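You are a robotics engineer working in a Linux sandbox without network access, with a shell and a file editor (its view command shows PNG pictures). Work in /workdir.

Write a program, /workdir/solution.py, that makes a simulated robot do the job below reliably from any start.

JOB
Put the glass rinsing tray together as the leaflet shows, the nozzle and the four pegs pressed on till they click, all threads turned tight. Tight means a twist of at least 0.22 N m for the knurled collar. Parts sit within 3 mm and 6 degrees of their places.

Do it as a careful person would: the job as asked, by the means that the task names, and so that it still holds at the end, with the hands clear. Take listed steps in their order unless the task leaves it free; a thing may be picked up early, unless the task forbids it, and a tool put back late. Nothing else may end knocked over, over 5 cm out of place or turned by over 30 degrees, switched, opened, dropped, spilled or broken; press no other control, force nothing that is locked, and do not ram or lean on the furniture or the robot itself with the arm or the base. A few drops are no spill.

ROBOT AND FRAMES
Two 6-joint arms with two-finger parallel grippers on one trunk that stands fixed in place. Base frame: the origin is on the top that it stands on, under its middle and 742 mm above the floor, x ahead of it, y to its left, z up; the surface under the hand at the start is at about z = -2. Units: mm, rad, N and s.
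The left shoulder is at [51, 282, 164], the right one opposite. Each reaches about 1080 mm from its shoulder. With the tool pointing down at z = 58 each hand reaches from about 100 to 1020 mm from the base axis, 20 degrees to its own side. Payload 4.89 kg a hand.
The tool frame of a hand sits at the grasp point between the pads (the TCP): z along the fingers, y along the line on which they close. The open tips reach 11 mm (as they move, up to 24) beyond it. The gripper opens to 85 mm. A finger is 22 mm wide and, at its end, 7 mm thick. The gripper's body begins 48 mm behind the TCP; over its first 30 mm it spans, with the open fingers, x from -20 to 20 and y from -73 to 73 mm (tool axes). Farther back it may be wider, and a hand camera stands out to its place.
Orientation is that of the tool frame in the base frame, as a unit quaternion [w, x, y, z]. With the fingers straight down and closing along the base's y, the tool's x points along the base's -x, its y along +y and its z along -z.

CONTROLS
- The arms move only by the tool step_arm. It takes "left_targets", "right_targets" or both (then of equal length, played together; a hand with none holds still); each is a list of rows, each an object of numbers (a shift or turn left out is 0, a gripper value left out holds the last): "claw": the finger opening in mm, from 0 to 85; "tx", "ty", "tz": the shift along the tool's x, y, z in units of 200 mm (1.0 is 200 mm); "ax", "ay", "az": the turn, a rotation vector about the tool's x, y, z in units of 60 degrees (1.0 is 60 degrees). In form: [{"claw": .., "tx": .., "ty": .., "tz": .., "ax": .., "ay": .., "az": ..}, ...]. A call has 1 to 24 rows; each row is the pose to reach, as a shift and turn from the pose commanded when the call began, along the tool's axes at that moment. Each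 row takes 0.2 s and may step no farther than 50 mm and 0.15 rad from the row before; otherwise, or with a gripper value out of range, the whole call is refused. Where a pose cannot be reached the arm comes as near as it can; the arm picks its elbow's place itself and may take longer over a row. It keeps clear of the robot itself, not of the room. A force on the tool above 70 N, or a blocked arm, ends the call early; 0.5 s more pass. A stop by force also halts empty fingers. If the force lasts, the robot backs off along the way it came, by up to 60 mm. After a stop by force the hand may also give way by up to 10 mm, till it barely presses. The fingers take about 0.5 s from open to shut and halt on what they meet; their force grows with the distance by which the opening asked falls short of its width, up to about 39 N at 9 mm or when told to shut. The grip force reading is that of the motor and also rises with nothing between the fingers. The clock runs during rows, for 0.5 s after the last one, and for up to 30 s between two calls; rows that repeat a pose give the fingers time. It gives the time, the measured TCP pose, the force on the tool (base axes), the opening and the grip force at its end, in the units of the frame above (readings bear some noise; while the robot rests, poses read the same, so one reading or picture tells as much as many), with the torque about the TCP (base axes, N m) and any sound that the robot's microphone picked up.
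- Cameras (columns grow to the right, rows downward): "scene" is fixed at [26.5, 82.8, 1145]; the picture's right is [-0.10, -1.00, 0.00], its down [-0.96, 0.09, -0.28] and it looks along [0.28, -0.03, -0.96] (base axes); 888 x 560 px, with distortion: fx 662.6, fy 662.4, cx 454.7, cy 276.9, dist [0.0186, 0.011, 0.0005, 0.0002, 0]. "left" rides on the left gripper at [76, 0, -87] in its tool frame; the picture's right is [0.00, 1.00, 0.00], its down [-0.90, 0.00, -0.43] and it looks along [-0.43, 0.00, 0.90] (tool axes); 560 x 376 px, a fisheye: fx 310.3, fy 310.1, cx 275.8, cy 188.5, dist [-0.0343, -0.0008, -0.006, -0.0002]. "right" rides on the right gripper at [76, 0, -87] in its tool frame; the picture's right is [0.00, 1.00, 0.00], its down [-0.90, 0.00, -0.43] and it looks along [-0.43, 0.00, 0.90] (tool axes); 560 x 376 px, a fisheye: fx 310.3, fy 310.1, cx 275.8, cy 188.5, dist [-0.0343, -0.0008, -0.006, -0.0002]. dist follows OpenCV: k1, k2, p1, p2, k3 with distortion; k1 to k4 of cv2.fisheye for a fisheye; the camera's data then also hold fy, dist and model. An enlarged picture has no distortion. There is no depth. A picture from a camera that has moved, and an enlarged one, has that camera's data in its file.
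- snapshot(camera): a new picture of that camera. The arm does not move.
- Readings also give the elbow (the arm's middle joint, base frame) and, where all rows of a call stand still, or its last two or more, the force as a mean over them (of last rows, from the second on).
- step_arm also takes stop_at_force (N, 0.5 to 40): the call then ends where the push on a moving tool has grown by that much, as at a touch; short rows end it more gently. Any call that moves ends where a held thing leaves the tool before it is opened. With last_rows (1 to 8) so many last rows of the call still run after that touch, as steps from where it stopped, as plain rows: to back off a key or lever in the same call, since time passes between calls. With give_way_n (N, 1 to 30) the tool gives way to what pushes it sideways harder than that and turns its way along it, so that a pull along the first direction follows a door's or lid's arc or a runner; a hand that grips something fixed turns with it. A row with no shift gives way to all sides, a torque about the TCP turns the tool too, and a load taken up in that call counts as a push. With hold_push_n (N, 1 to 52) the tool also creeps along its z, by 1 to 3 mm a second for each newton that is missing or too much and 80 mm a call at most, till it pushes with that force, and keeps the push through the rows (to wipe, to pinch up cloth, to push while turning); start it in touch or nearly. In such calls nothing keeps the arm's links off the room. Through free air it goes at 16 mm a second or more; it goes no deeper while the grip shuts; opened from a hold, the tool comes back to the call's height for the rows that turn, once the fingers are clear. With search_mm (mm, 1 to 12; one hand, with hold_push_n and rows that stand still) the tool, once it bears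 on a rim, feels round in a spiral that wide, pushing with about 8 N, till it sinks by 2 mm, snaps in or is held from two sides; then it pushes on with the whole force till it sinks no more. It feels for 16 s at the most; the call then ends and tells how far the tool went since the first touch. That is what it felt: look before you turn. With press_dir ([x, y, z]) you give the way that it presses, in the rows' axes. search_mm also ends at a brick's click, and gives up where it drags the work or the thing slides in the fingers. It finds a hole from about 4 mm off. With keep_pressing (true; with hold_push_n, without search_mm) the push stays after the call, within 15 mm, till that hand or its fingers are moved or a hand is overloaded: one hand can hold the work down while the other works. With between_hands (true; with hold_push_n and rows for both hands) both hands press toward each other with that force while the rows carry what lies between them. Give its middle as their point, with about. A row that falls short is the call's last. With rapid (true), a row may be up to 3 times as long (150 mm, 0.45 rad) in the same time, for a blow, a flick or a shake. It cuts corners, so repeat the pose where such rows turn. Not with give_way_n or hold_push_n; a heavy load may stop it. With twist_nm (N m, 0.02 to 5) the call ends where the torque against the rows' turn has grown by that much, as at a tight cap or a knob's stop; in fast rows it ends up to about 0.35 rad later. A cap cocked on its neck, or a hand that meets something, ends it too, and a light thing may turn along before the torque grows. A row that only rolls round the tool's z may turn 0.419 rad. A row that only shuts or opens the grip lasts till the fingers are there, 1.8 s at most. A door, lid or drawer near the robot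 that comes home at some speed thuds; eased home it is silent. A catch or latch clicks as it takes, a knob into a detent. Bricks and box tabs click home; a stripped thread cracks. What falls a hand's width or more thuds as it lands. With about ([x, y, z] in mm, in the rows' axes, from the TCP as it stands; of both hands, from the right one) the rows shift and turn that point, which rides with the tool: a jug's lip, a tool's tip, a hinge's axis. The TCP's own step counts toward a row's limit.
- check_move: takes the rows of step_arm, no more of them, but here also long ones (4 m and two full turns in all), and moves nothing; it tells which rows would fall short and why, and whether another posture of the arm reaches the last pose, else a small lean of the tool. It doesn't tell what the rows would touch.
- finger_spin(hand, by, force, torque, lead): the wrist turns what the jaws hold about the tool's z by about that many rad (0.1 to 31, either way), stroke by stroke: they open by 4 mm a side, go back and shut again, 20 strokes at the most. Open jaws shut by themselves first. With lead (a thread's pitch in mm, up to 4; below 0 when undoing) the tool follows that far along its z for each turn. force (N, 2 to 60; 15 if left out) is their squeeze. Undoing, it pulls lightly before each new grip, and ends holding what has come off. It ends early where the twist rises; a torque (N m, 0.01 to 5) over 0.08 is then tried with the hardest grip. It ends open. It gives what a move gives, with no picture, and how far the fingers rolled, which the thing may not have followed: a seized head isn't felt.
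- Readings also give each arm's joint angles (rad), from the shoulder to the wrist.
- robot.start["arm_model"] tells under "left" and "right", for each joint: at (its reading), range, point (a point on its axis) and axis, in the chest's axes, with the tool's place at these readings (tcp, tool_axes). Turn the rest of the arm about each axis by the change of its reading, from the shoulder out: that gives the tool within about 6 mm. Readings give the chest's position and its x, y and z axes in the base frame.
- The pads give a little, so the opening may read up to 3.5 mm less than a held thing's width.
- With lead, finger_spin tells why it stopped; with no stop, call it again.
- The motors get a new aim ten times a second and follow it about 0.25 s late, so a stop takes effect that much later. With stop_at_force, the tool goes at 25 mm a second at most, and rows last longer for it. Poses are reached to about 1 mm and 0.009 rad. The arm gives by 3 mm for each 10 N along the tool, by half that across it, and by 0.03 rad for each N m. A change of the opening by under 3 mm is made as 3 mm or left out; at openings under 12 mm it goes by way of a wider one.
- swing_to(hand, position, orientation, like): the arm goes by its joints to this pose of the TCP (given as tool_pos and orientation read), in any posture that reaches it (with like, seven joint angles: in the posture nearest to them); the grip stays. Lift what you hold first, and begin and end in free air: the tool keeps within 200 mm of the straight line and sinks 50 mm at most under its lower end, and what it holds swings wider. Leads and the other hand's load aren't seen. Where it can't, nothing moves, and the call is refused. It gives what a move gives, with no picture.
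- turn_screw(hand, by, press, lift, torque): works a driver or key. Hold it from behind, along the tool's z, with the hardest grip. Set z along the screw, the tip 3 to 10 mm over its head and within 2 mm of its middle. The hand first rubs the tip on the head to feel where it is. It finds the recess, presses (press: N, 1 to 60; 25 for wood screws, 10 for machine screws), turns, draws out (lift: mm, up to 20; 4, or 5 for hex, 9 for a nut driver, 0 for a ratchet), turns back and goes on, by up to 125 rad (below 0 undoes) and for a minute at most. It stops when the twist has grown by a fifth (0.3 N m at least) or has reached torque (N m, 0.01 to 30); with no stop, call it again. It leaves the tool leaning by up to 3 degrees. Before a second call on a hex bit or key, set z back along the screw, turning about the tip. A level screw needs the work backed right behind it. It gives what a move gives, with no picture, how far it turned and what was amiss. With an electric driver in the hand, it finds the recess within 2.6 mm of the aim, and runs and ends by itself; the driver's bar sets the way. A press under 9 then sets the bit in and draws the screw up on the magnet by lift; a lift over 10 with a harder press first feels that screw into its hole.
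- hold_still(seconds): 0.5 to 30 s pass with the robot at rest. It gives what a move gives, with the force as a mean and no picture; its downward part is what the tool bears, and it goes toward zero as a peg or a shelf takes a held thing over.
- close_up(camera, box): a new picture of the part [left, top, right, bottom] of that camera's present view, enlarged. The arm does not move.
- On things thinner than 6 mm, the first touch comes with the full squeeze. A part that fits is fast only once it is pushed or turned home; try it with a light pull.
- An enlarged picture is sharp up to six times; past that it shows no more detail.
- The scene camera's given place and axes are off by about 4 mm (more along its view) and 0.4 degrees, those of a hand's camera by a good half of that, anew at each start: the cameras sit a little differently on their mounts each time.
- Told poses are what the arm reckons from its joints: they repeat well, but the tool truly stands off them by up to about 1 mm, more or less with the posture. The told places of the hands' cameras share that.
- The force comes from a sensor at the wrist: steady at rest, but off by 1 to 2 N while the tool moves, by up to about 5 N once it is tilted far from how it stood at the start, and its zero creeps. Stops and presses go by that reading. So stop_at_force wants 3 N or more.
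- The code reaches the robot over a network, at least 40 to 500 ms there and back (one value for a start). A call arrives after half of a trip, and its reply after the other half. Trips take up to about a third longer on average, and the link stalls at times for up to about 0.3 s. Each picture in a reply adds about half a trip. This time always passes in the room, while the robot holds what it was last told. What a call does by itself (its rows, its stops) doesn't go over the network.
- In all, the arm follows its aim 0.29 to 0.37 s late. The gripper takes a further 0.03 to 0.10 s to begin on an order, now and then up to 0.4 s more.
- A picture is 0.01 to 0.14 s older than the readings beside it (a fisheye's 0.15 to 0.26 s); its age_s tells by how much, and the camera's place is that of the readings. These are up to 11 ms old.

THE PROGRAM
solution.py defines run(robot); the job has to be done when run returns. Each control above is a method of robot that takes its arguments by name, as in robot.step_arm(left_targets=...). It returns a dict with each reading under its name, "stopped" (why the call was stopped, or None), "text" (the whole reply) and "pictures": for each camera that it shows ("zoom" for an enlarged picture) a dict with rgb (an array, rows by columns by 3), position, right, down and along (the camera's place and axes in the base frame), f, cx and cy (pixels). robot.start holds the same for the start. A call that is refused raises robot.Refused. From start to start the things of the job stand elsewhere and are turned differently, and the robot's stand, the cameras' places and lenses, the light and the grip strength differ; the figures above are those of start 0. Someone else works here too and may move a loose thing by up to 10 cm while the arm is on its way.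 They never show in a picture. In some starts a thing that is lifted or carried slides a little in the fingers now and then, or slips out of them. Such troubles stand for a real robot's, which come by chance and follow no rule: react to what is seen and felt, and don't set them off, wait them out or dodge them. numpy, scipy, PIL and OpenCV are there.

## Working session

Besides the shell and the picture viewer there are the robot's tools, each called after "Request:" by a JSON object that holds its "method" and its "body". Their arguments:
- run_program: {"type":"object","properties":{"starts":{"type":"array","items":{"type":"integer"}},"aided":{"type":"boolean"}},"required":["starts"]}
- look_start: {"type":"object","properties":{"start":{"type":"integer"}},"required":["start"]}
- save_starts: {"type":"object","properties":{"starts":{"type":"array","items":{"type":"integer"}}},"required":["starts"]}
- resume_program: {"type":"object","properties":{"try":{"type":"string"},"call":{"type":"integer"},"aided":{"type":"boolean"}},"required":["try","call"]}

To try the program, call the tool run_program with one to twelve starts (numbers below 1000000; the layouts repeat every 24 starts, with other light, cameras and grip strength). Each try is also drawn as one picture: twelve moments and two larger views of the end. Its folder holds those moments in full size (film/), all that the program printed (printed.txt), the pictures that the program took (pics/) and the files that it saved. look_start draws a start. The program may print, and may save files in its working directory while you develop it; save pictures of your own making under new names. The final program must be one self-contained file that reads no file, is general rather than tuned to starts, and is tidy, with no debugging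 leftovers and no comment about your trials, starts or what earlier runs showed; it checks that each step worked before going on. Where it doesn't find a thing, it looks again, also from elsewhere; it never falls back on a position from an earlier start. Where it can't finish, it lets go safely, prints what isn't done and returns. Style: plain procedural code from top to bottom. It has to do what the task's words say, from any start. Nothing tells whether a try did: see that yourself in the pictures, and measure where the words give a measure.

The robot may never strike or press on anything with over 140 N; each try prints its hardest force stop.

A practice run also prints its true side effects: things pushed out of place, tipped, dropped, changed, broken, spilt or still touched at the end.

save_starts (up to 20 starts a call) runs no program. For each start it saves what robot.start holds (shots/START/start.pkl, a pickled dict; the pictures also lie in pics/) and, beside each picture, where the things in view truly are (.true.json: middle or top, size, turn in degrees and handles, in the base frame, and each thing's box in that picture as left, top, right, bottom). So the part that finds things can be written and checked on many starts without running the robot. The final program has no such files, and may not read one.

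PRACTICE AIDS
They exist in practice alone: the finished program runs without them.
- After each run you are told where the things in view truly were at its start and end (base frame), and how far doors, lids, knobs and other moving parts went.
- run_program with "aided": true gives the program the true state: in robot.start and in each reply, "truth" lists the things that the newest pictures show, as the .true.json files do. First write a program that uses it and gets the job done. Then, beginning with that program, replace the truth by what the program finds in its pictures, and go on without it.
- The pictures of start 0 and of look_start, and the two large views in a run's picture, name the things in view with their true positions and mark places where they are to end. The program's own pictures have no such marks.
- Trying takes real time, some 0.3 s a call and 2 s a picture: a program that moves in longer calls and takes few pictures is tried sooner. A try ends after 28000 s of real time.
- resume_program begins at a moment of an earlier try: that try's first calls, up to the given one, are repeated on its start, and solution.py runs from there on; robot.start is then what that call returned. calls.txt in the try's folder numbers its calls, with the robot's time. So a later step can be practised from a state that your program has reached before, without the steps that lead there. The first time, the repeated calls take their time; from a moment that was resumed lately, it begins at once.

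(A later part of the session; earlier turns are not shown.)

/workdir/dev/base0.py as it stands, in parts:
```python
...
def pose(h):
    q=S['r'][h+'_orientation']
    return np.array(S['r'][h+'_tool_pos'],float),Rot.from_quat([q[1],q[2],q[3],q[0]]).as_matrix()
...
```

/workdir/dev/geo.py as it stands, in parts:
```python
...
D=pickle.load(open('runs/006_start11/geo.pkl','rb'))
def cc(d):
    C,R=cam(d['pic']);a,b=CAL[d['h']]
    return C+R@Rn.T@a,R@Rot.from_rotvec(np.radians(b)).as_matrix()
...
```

View /workdir/v/a.png

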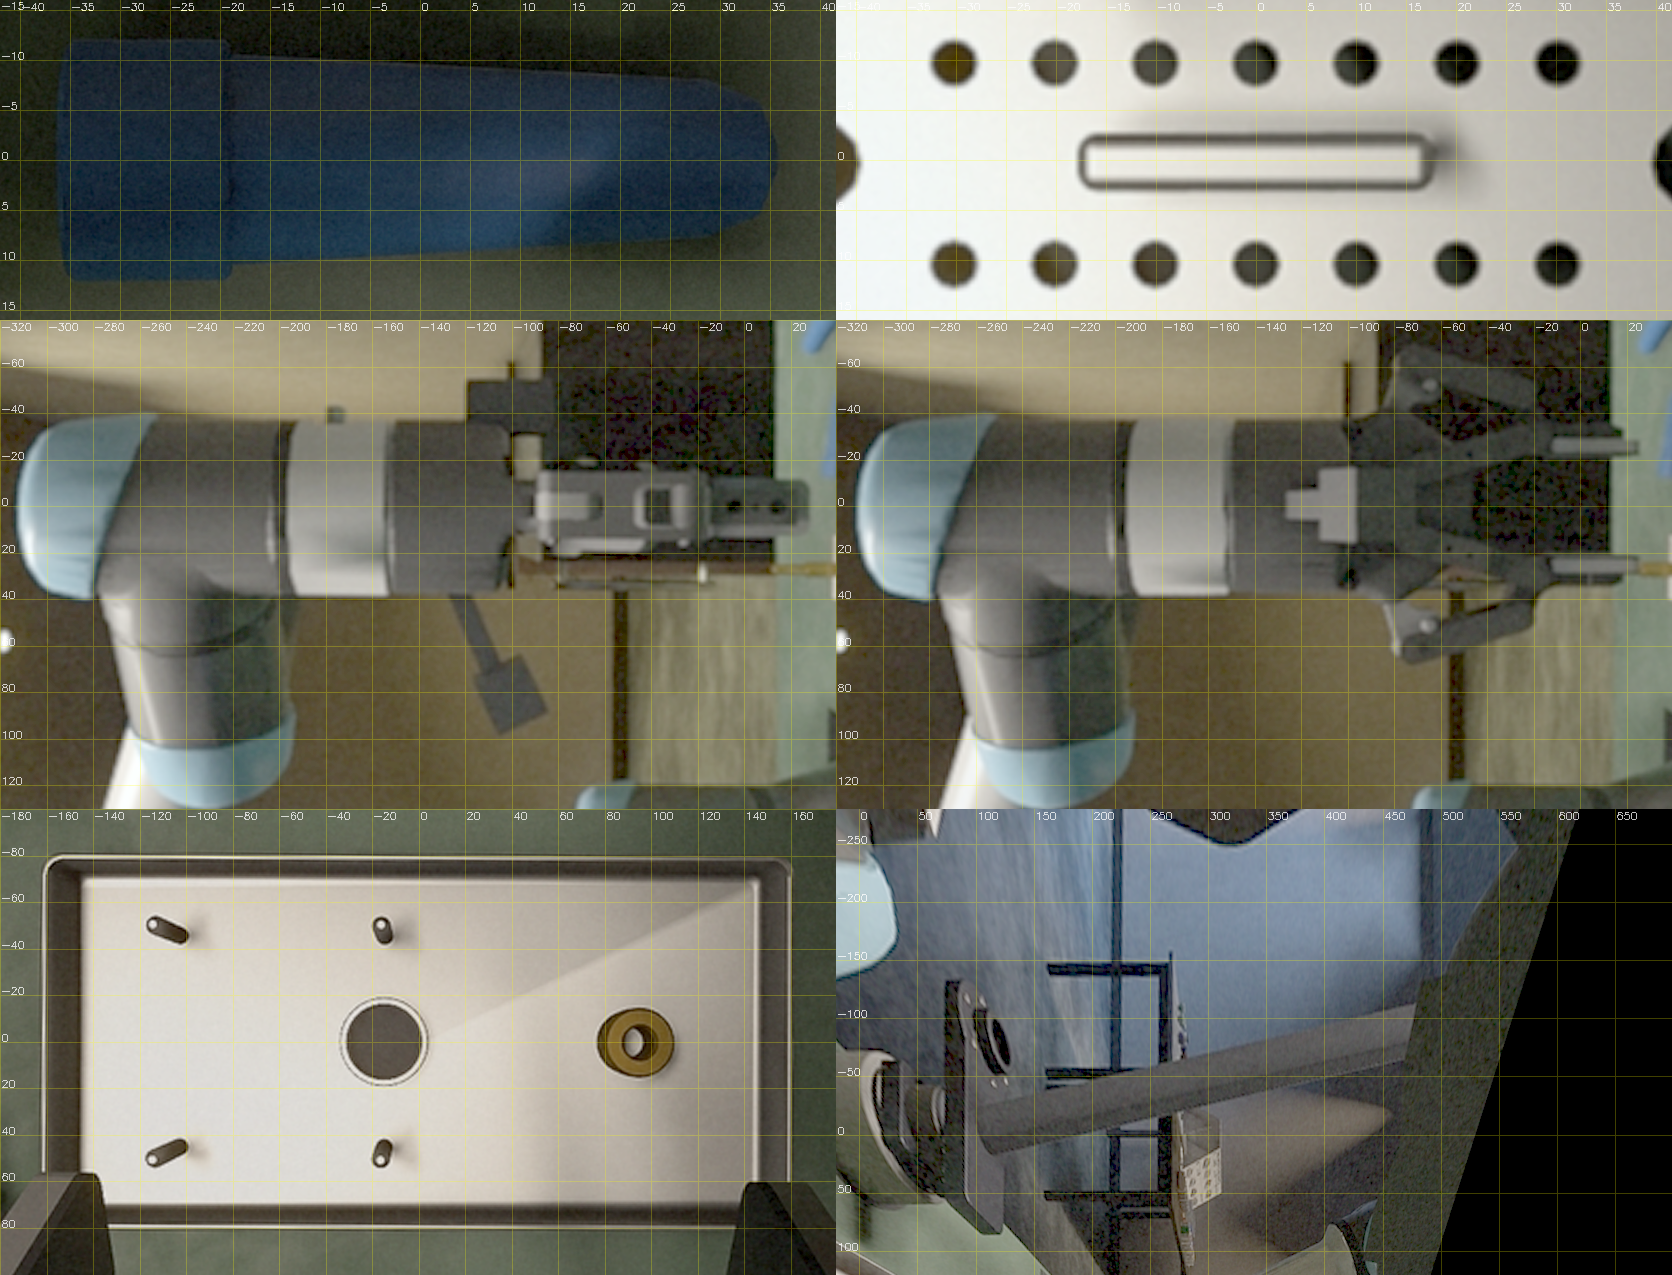

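```bash
cd /workdir; mkdir -p src; cat > src/10_shapes.py <<'E'
"""Assembles the glass rinsing tray: stem, strainer, seal, collar, star, nozzle, two grids, four pegs.

Lengths are in mm. A pose is a pair (position, axes); a thing's origin is the middle of its foot, z along its axis.
"""
import cv2
import numpy as np
from scipy.optimize import least_squares
from scipy.spatial.transform import Rotation

X, Y, Z = np.eye(3)
RANDOM = np.random.default_rng(0)


# ---------------------------------------------------------------- geometry

def turn(vector):
    return Rotation.from_rotvec(vector).as_matrix()


def turn_of(axes):
    return Rotation.from_matrix(axes).as_rotvec()


def length(v):
    return np.sqrt(np.sum(np.square(v), axis=-1))


def unit(v):
    return v / np.maximum(length(v), 1e-9)[..., None]


def heading(v):
    return np.arctan2(v[1], v[0])


def upright(x, y, z, yaw=0.0):
    return np.array([x, y, z], float), turn(Z * yaw)


def compose(a, b):
    return a[0] + a[1] @ b[0], a[1] @ b[1]


def invert(a):
    return -a[1].T @ a[0], a[1].T


def shifted(pose, shift):
    return pose[0] + shift, pose[1]


def to_base(pose, points):
    return points @ pose[1].T + pose[0]


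def to_local(pose, points):
    return (points - pose[0]) @ pose[1]


# ---------------------------------------------------------------- shapes of the things

def block(x, y, z0, z1, half_x=0.0, half_y=0.0, radius=0.0):
    """An upright box whose outline is widened by radius; with no halves it is a cylinder."""
    return [x, y, (z0 + z1) / 2, half_x, half_y, (z1 - z0) / 2, radius]


def block_distance(points, blocks):
    """Signed distance of each point from the nearest of the blocks."""
    d = np.abs(points[..., None, :] - blocks[:, :3]) - blocks[:, 3:6]
    dx, dy, dz = d[..., 0], d[..., 1], d[..., 2]
    flat = np.hypot(np.maximum(dx, 0), np.maximum(dy, 0)) + np.minimum(np.maximum(dx, dy), 0) - blocks[:, 6]
    return (np.hypot(np.maximum(flat, 0), np.maximum(dz, 0)) + np.minimum(np.maximum(flat, dz), 0)).min(-1)


def ring(z, radius, x=0.0, y=0.0, count=36):
    """Points of a level circle, each with its tangent."""
    a = np.linspace(0, 2 * np.pi, count, endpoint=False)
    return np.stack([x + radius * np.cos(a), y + radius * np.sin(a), z + 0 * a, -np.sin(a), np.cos(a), 0 * a], 1)


def line(a, b, count):
    a, b = np.array(a, float), np.array(b, float)
    return np.hstack([np.linspace(a, b, count), np.tile(unit(b - a), (count, 1))])


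def rectangle(z, half_x, half_y, corner, count):
    x, y = half_x - corner, half_y - corner
    return np.vstack([line((-x, s * half_y, z), (x, s * half_y, z), count) for s in (-1, 1)]
                     + [line((s * half_x, -y, z), (s * half_x, y, z), count) for s in (-1, 1)])


def flank(z0, r0, z1, r1, count, x=0.0, y=0.0):
    """Sections (x, y, z, radius, slope) of a turned surface, whose outline depends on the view."""
    return np.linspace([x, y, z0, r0, (r1 - r0) / (z1 - z0)], [x, y, z1, r1, (r1 - r0) / (z1 - z0)], count)


def shape(blocks, edges, flanks=()):
    blocks = np.array(blocks, float)
    height = (blocks[:, 2] + blocks[:, 5]).max()
    radius = (length(np.abs(blocks[:, :2]) + blocks[:, 3:5]) + blocks[:, 6]).max()
    return dict(blocks=blocks, edges=np.vstack(edges), flanks=np.vstack([np.zeros((0, 5)), *flanks]),
                height=height, radius=radius, size=np.hypot(radius, height / 2))


BOSS_X, DRAIN_X, GRID_X, POST_Y = 95.0, -16.0, (-108.0, -16.0), 48.0
POSTS = [(x, y) for x in GRID_X for y in (-POST_Y, POST_Y)]
GRID_HOLES = [(11.0 * i, 11.0 * j) for i in (-3, -2, 2, 3) for j in range(-6, 7)]

SHAPES = {
    'pan': shape(
        [block(0, 0, 0, 12, 160, 80), block(BOSS_X, 0, 0, 31, radius=15), block(DRAIN_X, 0, 0, 15, radius=20)]
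        + [block(0, y, 0, 38, 160, 1.5) for y in (-78.5, 78.5)] + [block(x, 0, 0, 38, 1.5, 80) for x in (-158.5, 158.5)]
        + [block(x, y, 0, 55, radius=4) for x, y in POSTS],
        [ring(32, 15, BOSS_X), ring(32, 8, BOSS_X), ring(30.5, 6.5, BOSS_X), ring(16, 15.7, DRAIN_X),
         ring(17, 17.3, DRAIN_X), ring(16.5, 20, DRAIN_X), rectangle(38, 159.5, 79.5, 12, 20)]
        + [ring(55, 1.5, x, y, 12) for x, y in POSTS],
        [flank(42, 4, 50, 4, 5, x, y) for x, y in POSTS]),
    'stem': shape(
        [block(0, 0, 0, 48, radius=6), block(0, 0, 0, 73, radius=4)],
        [ring(73, 2, count=16), ring(49, 5, count=16), ring(48, 6, count=16)],
        [flank(20, 6, 47, 6, 14), flank(51, 4, 69, 4, 10)]),
    'holder': shape([block(0, 0, 0, 22, 25, 25)], [rectangle(22, 24.7, 24.7, 2, 12)]),
    'strainer': shape(
        [block(0, 0, 0, 8, radius=15), block(0, 0, 0, 21, radius=6)],
        [ring(8, 15, count=48), ring(8, 6, count=20), ring(20, 6, count=20), ring(21, 5, count=20)],
        [flank(10, 6, 19, 6, 5)]),
    'seal': shape(
        [block(0, 0, 0, 8.3, radius=13)],
        [ring(0.8, 13), ring(8.2, 13), ring(8, 6.7)], [flank(2, 13, 7, 13, 3)]),
    'collar': shape([block(0, 0, 0, 25, radius=21)], [ring(25, 19.8, count=60), ring(25, 6.7)]),
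    'star': shape(
        [block(0, 0, 0, 9, radius=48), block(0, 0, 0, 14, radius=12)],
        [ring(9, 47.3, count=48), ring(9, 41.7, count=48), ring(14, 11.4), ring(14, 4.4, count=24)]),
    'nozzle': shape(
        [block(0, 0, 0, 17, radius=9), block(0, 0, 0, 21, radius=6.5)],
        [ring(21, 6.5), ring(0.4, 9), ring(17, 9)], [flank(2, 9, 16, 9, 7)]),
    'grid': shape(
        [block(0, 0, 0, 28, 44, 74), block(0, 0, 0, 46, 3, 18)],
        [rectangle(28, 44, 74, 3, 16), ring(28, 5, 0, -POST_Y, 24), ring(28, 5, 0, POST_Y, 24)]
        + [ring(28, 2.6, x, y, 6) for x, y in GRID_HOLES]),
    'peg': shape(
        [block(0, 0, 0, 17, radius=12), block(0, 0, 0, 42, radius=9.4), block(0, 0, 0, 65, radius=8),
         block(0, 0, 0, 71, radius=5.5)],
        [ring(0.6, 12), ring(16.4, 12), ring(69, 5.5, count=20)],
        [flank(2, 12, 15, 12, 8), flank(19, 10.4, 62, 7.9, 22), flank(65, 7.3, 68, 5.9, 3)]),
}

E
cat > src/20_vision.py <<'E'

# ---------------------------------------------------------------- fitting shapes to pictures
# A view is an enlarged picture with its camera's pose; its axes are right, down and along.

def project(view, points):
    q = to_local(view['pose'], points)
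    return q[..., :2] / np.maximum(q[..., 2:], 1.0) * view['f'] + view['centre']


def on_level(view, pixels, z):
    """Where the rays through these pixels meet the height z."""
    eye, axes = view['pose']
    flat = (np.asarray(pixels, float) - view['centre']) / view['f']
    rays = np.concatenate([flat, np.ones_like(flat[..., :1])], -1) @ axes.T
    return eye + rays * (z - eye[2]) / np.minimum(rays[..., 2:], -1e-3)


def in_picture(view, pixels, border=5):
    return np.all((pixels > border) & (pixels < np.array(view['rgb'].shape[1::-1]) - 1 - border), -1)


def sample(image, pixels):
    return cv2.remap(image, pixels.astype(np.float32), None, cv2.INTER_LINEAR)


def edge_field(rgb):
    """For each pixel, the cosine and sine of twice its edge's direction, weighted from 0 (grain) to 1 (clear edge)."""
    logs = cv2.GaussianBlur(np.log(rgb.astype(np.float32) + 14), (0, 0), 0.9)
    gx, gy = cv2.Sobel(logs, cv2.CV_32F, 1, 0), cv2.Sobel(logs, cv2.CV_32F, 0, 1)
    xx, yy, xy = (gx * gx).sum(2), (gy * gy).sum(2), (gx * gy).sum(2)
    power = xx + yy
    grain = 6 * np.median(power[power > 0]) + 0.01 if power.any() else 1.0
    return np.dstack([xx - yy, 2 * xy]) / (power + np.float32(grain))[..., None]


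def outline(view, kind, pose, screens):
    """The thing's edge points (own frame) that the view can show, and their normals in the picture.

    screens lists what else may hide them, as (pose, blocks).
    """
    form = SHAPES[kind]
    eye = to_local(pose, view['pose'][0])
    middle, radius, slope = form['flanks'][:, :3], form['flanks'][:, 3], form['flanks'][:, 4]
    to_eye = eye - middle
    cosine = (radius + slope * to_eye[:, 2]) / np.maximum(length(to_eye[:, :2]), 1e-6)
    rows = [form['edges']]
    for side in (-1, 1):
        a = np.arctan2(to_eye[:, 1], to_eye[:, 0]) + side * np.arccos(np.clip(cosine, -1, 1))
        out = np.stack([np.cos(a), np.sin(a), 0 * a], 1)
        rows.append(np.hstack([middle + out * radius[:, None], Z + out * slope[:, None]])[np.abs(cosine) < 0.6])
    rows = np.vstack(rows)
    points = to_base(pose, rows[:, :3])
    pixels = project(view, points)
    along = unit(project(view, to_base(pose, rows[:, :3] + 0.01 * rows[:, 3:])) - pixels)
    shown = in_picture(view, pixels)
    sight = points[:, None] + unit(view['pose'][0] - points)[:, None] * np.geomspace(1.5, 110, 26)[:, None]
    for place, blocks in [(pose, form['blocks']), *screens]:
        shown[shown] = block_distance(to_local(place, sight[shown]), blocks).min(1, initial=0) > -0.7
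    return rows[shown, :3], along[shown] @ [[0, -1], [1, 0]]


def nudged(pose, pivot, step):
    """The pose after a shift step[:3] and a turn step[3:] about the pivot."""
    spin = turn(step[3:])
    return pivot + spin @ (pose[0] - pivot) + step[:3], spin @ pose[1]


def pixel_slopes(view, pose, pivot, points):
    """The points' pixels, and how they move with each of the six ways of nudging the pose."""
    pixels = project(view, to_base(pose, points))
    moved = [project(view, to_base(nudged(pose, pivot, step), points)) for step in 1e-4 * np.eye(6)]
    return pixels, (np.stack(moved, -1) - pixels[..., None]) / 1e-4


def nearest_edges(view, pixels, normals):
    """For each pixel, how far along its normal the picture's edge lies, and whether there is one."""
    steps = np.arange(-3.5, 3.6, 0.5)
    profile = sample(view['smooth'], pixels[:, None] + normals[:, None] * steps[:, None])
    slope = length(profile[:, 2:] - profile[:, :-2])
    left, mid, right = slope[:, :-2], slope[:, 1:-1], slope[:, 2:]
    merit = np.where((mid >= left) & (mid > right), np.sqrt(mid) * np.exp(-steps[2:-2] ** 2 / 4), 0)
    at = np.arange(len(pixels)), merit.argmax(1)
    bend = np.maximum(2 * mid[at] - left[at] - right[at], 1e-6)
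    offset = steps[2:-2][at[1]] + np.clip(0.25 * (right[at] - left[at]) / bend, -0.25, 0.25)
    field = sample(view['field'], (pixels + normals * offset[:, None])[None])[0]
    return offset, (merit[at] > 0) & ((field * doubled(normals)).sum(1) > 0.25)


def doubled(normals):
    return np.stack([normals[:, 0] ** 2 - normals[:, 1] ** 2, 2 * normals[:, 0] * normals[:, 1]], 1)


def fit(view, kind, pose, spread, screens=()):
    """Moves the pose until the thing's edges lie on the picture's; gives it and the share of edges that were found.

    spread is how unsure the pose is: three shifts and three turns in the axes that the poses are given in.
    """
    if 'field' not in view:
        view['field'] = edge_field(view['rgb'])
        view['smooth'] = cv2.GaussianBlur(view['rgb'].astype(np.float32), (0, 0), 0.8)
    screens = [*screens, *view['screens']]
    spread = np.array(spread, float)
    pivot = to_base(pose, Z * SHAPES[kind]['height'] / 2)
    points, normals = outline(view, kind, pose, screens)
    if len(points) < 20:
        return pose, 0.0
    pixels, slopes = pixel_slopes(view, pose, pivot, points)
    blur = np.sqrt(np.square(slopes * spread).sum((1, 2)).mean()) / 5
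    best, scale = np.zeros((1, 6)), 1.0
    while scale * blur > 0.25:
        tries = np.vstack([best, best[np.arange(600) % len(best)] + RANDOM.normal(size=(600, 6)) * spread * scale])
        field = cv2.GaussianBlur(view['field'], (0, 0), min(max(scale * blur, 0.6), 10))
        merit = (sample(field, pixels + np.moveaxis(slopes @ tries.T, 2, 0)) * doubled(normals)).sum((1, 2))
        best, scale = tries[np.argsort(-merit)[:12]], scale * 0.55
    step = best[0]
    points, normals = outline(view, kind, nudged(pose, pivot, step), screens)
    if len(points) < 20:
        return pose, 0.0
    for _ in range(6):
        pixels, slopes = pixel_slopes(view, nudged(pose, pivot, step), pivot + step[:3], points)
        offset, found = nearest_edges(view, pixels, normals)
        weight = found / (1 + (offset / 0.7) ** 2)
        a = np.einsum('ni,nij->nj', normals, slopes) * spread
        pull = a.T @ (weight * offset) - step / np.maximum(spread, 1e-9)
        step = step + spread * np.linalg.solve(a.T @ (a * weight[:, None]) + np.eye(6), pull)
    slack = max(1.0, 0.2 * view['f'] / length(pivot - view['pose'][0]))
    view['last'] = (pixels, normals, offset, found, points)  #D
    return nudged(pose, pivot, step), float(np.sum(found & (np.abs(offset) < slack)) / max(len(points), 40))

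E
cat > dev/load.py <<'E'
import glob,sys,pickle,json
sys.path.insert(0,'/workdir/dev')
for _f in sorted(glob.glob('/workdir/src/[0-8]*.py')):
    exec(compile(open(_f).read(),_f,'exec'))
def draw(view,sc=1,g=0.6):
    im=(255*(view['rgb'][:,:,::-1]/255.)**g).astype(np.uint8)
    im=cv2.resize(im,None,fx=sc,fy=sc,interpolation=cv2.INTER_CUBIC)
    if 'last' in view:
        px,n,o,f,_=view['last']
        for p,a,b in zip(px,o,f):
            cv2.circle(im,tuple((((p+.5)*sc-.5)*16).astype(int).tolist()),20,(0,255,0) if b and abs(a)<1 else ((0,255,255) if b else (255,0,255)),-1,cv2.LINE_AA,4)
    return im
def tile(ims,cols):
    h=max(i.shape[0] for i in ims); w=max(i.shape[1] for i in ims)
    M=np.zeros((-(-len(ims)//cols)*h,cols*w,3),np.uint8)
    for k,i in enumerate(ims):
        r,c=divmod(k,cols); M[r*h:r*h+i.shape[0],c*w:c*w+i.shape[1]]=i
    return M
E
cat > dev/geo3.py <<'E'
import sys;sys.path.insert(0,'dev')
import geo
from load import *
def V(i):
    d=geo.D[i];p=d['pic']
    return dict(rgb=p['rgb'],f=p['f'],centre=np.array([p['cx'],p['cy']]),pose=geo.cc(d),screens=[])
def lying(x,y,z,yaw):
    R=turn(Z*np.radians(yaw))@turn(Y*np.radians(94));return np.array([x,y,z])-R[:,2]*35.5,R
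pan=upright(284.9,-76.9,-.3,-0.0125)
L=[(1,'pan',pan),(3,'pan',pan),(5,'pan',pan),(17,'pan',pan),(7,'seal',upright(126,-225,-.3)),(9,'star',upright(292.2,-295.5,-.3)),(13,'stem',upright(283,-428,5.7)),(15,'peg',lying(446,-256,9.3,108)),(14,'peg',lying(446,-256,9.3,108)),(21,'strainer',upright(408.4,151.3,-.4)),(23,'nozzle',upright(448.6,322.4,-.4)),(25,'grid',upright(280.9,116.8,-.4,np.radians(-67.5)))]
if __name__=='__main__':
  ims=[]
  import time
  for i,k,p in L:
    v=V(i);t=time.time();q,s=fit(v,k,p,[1,1,.3]+([.02,.02,.02] if k in('peg','stem') else [0,0,.003]))
    print(i,k,(q[0]-p[0]).round(2),np.degrees(turn_of(q[1]@p[1].T)).round(2),round(s,2),round(time.time()-t,2));ims.append(draw(v))
  cv2.imwrite('v/a.png',tile(ims,3))
E
python3 dev/geo3.py
```

```text
1 pan [0.2  1.39 0.37] [0.   0.   0.07] 0.7 0.04
3 pan [-0.21  0.81 -0.02] [ 0.  0. -0.] 0.71 0.04
5 pan [-0.09  1.24  0.27] [0.   0.   0.01] 0.68 0.04
17 pan [0.03 1.18 0.18] [0.   0.   0.09] 0.75 0.04
7 seal [-1.46  0.35 -0.55] [0. 0. 0.] 0.61 0.04
9 star [ 0.5   0.51 -0.15] [ 0.  0. -0.] 0.95 0.03
13 stem [ 0.47  0.55 -0.06] [-0.38 -0.49 -0.2 ] 0.88 0.03
15 peg [ 0.07  1.29 -1.06] [ 1.23  0.47 -0.23] 0.67 0.03
14 peg [-0.09  0.37 -0.88] [ 1.49  0.47 -0.21] 0.71 0.04
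21 strainer [0.2  0.34 0.06] [0. 0. 0.] 0.92 0.04
23 nozzle [ 0.24 -0.21 -0.24] [0. 0. 0.] 0.78 0.04
25 grid [0.1  0.43 0.05] [0.   0.   0.03] 0.99 0.04
```

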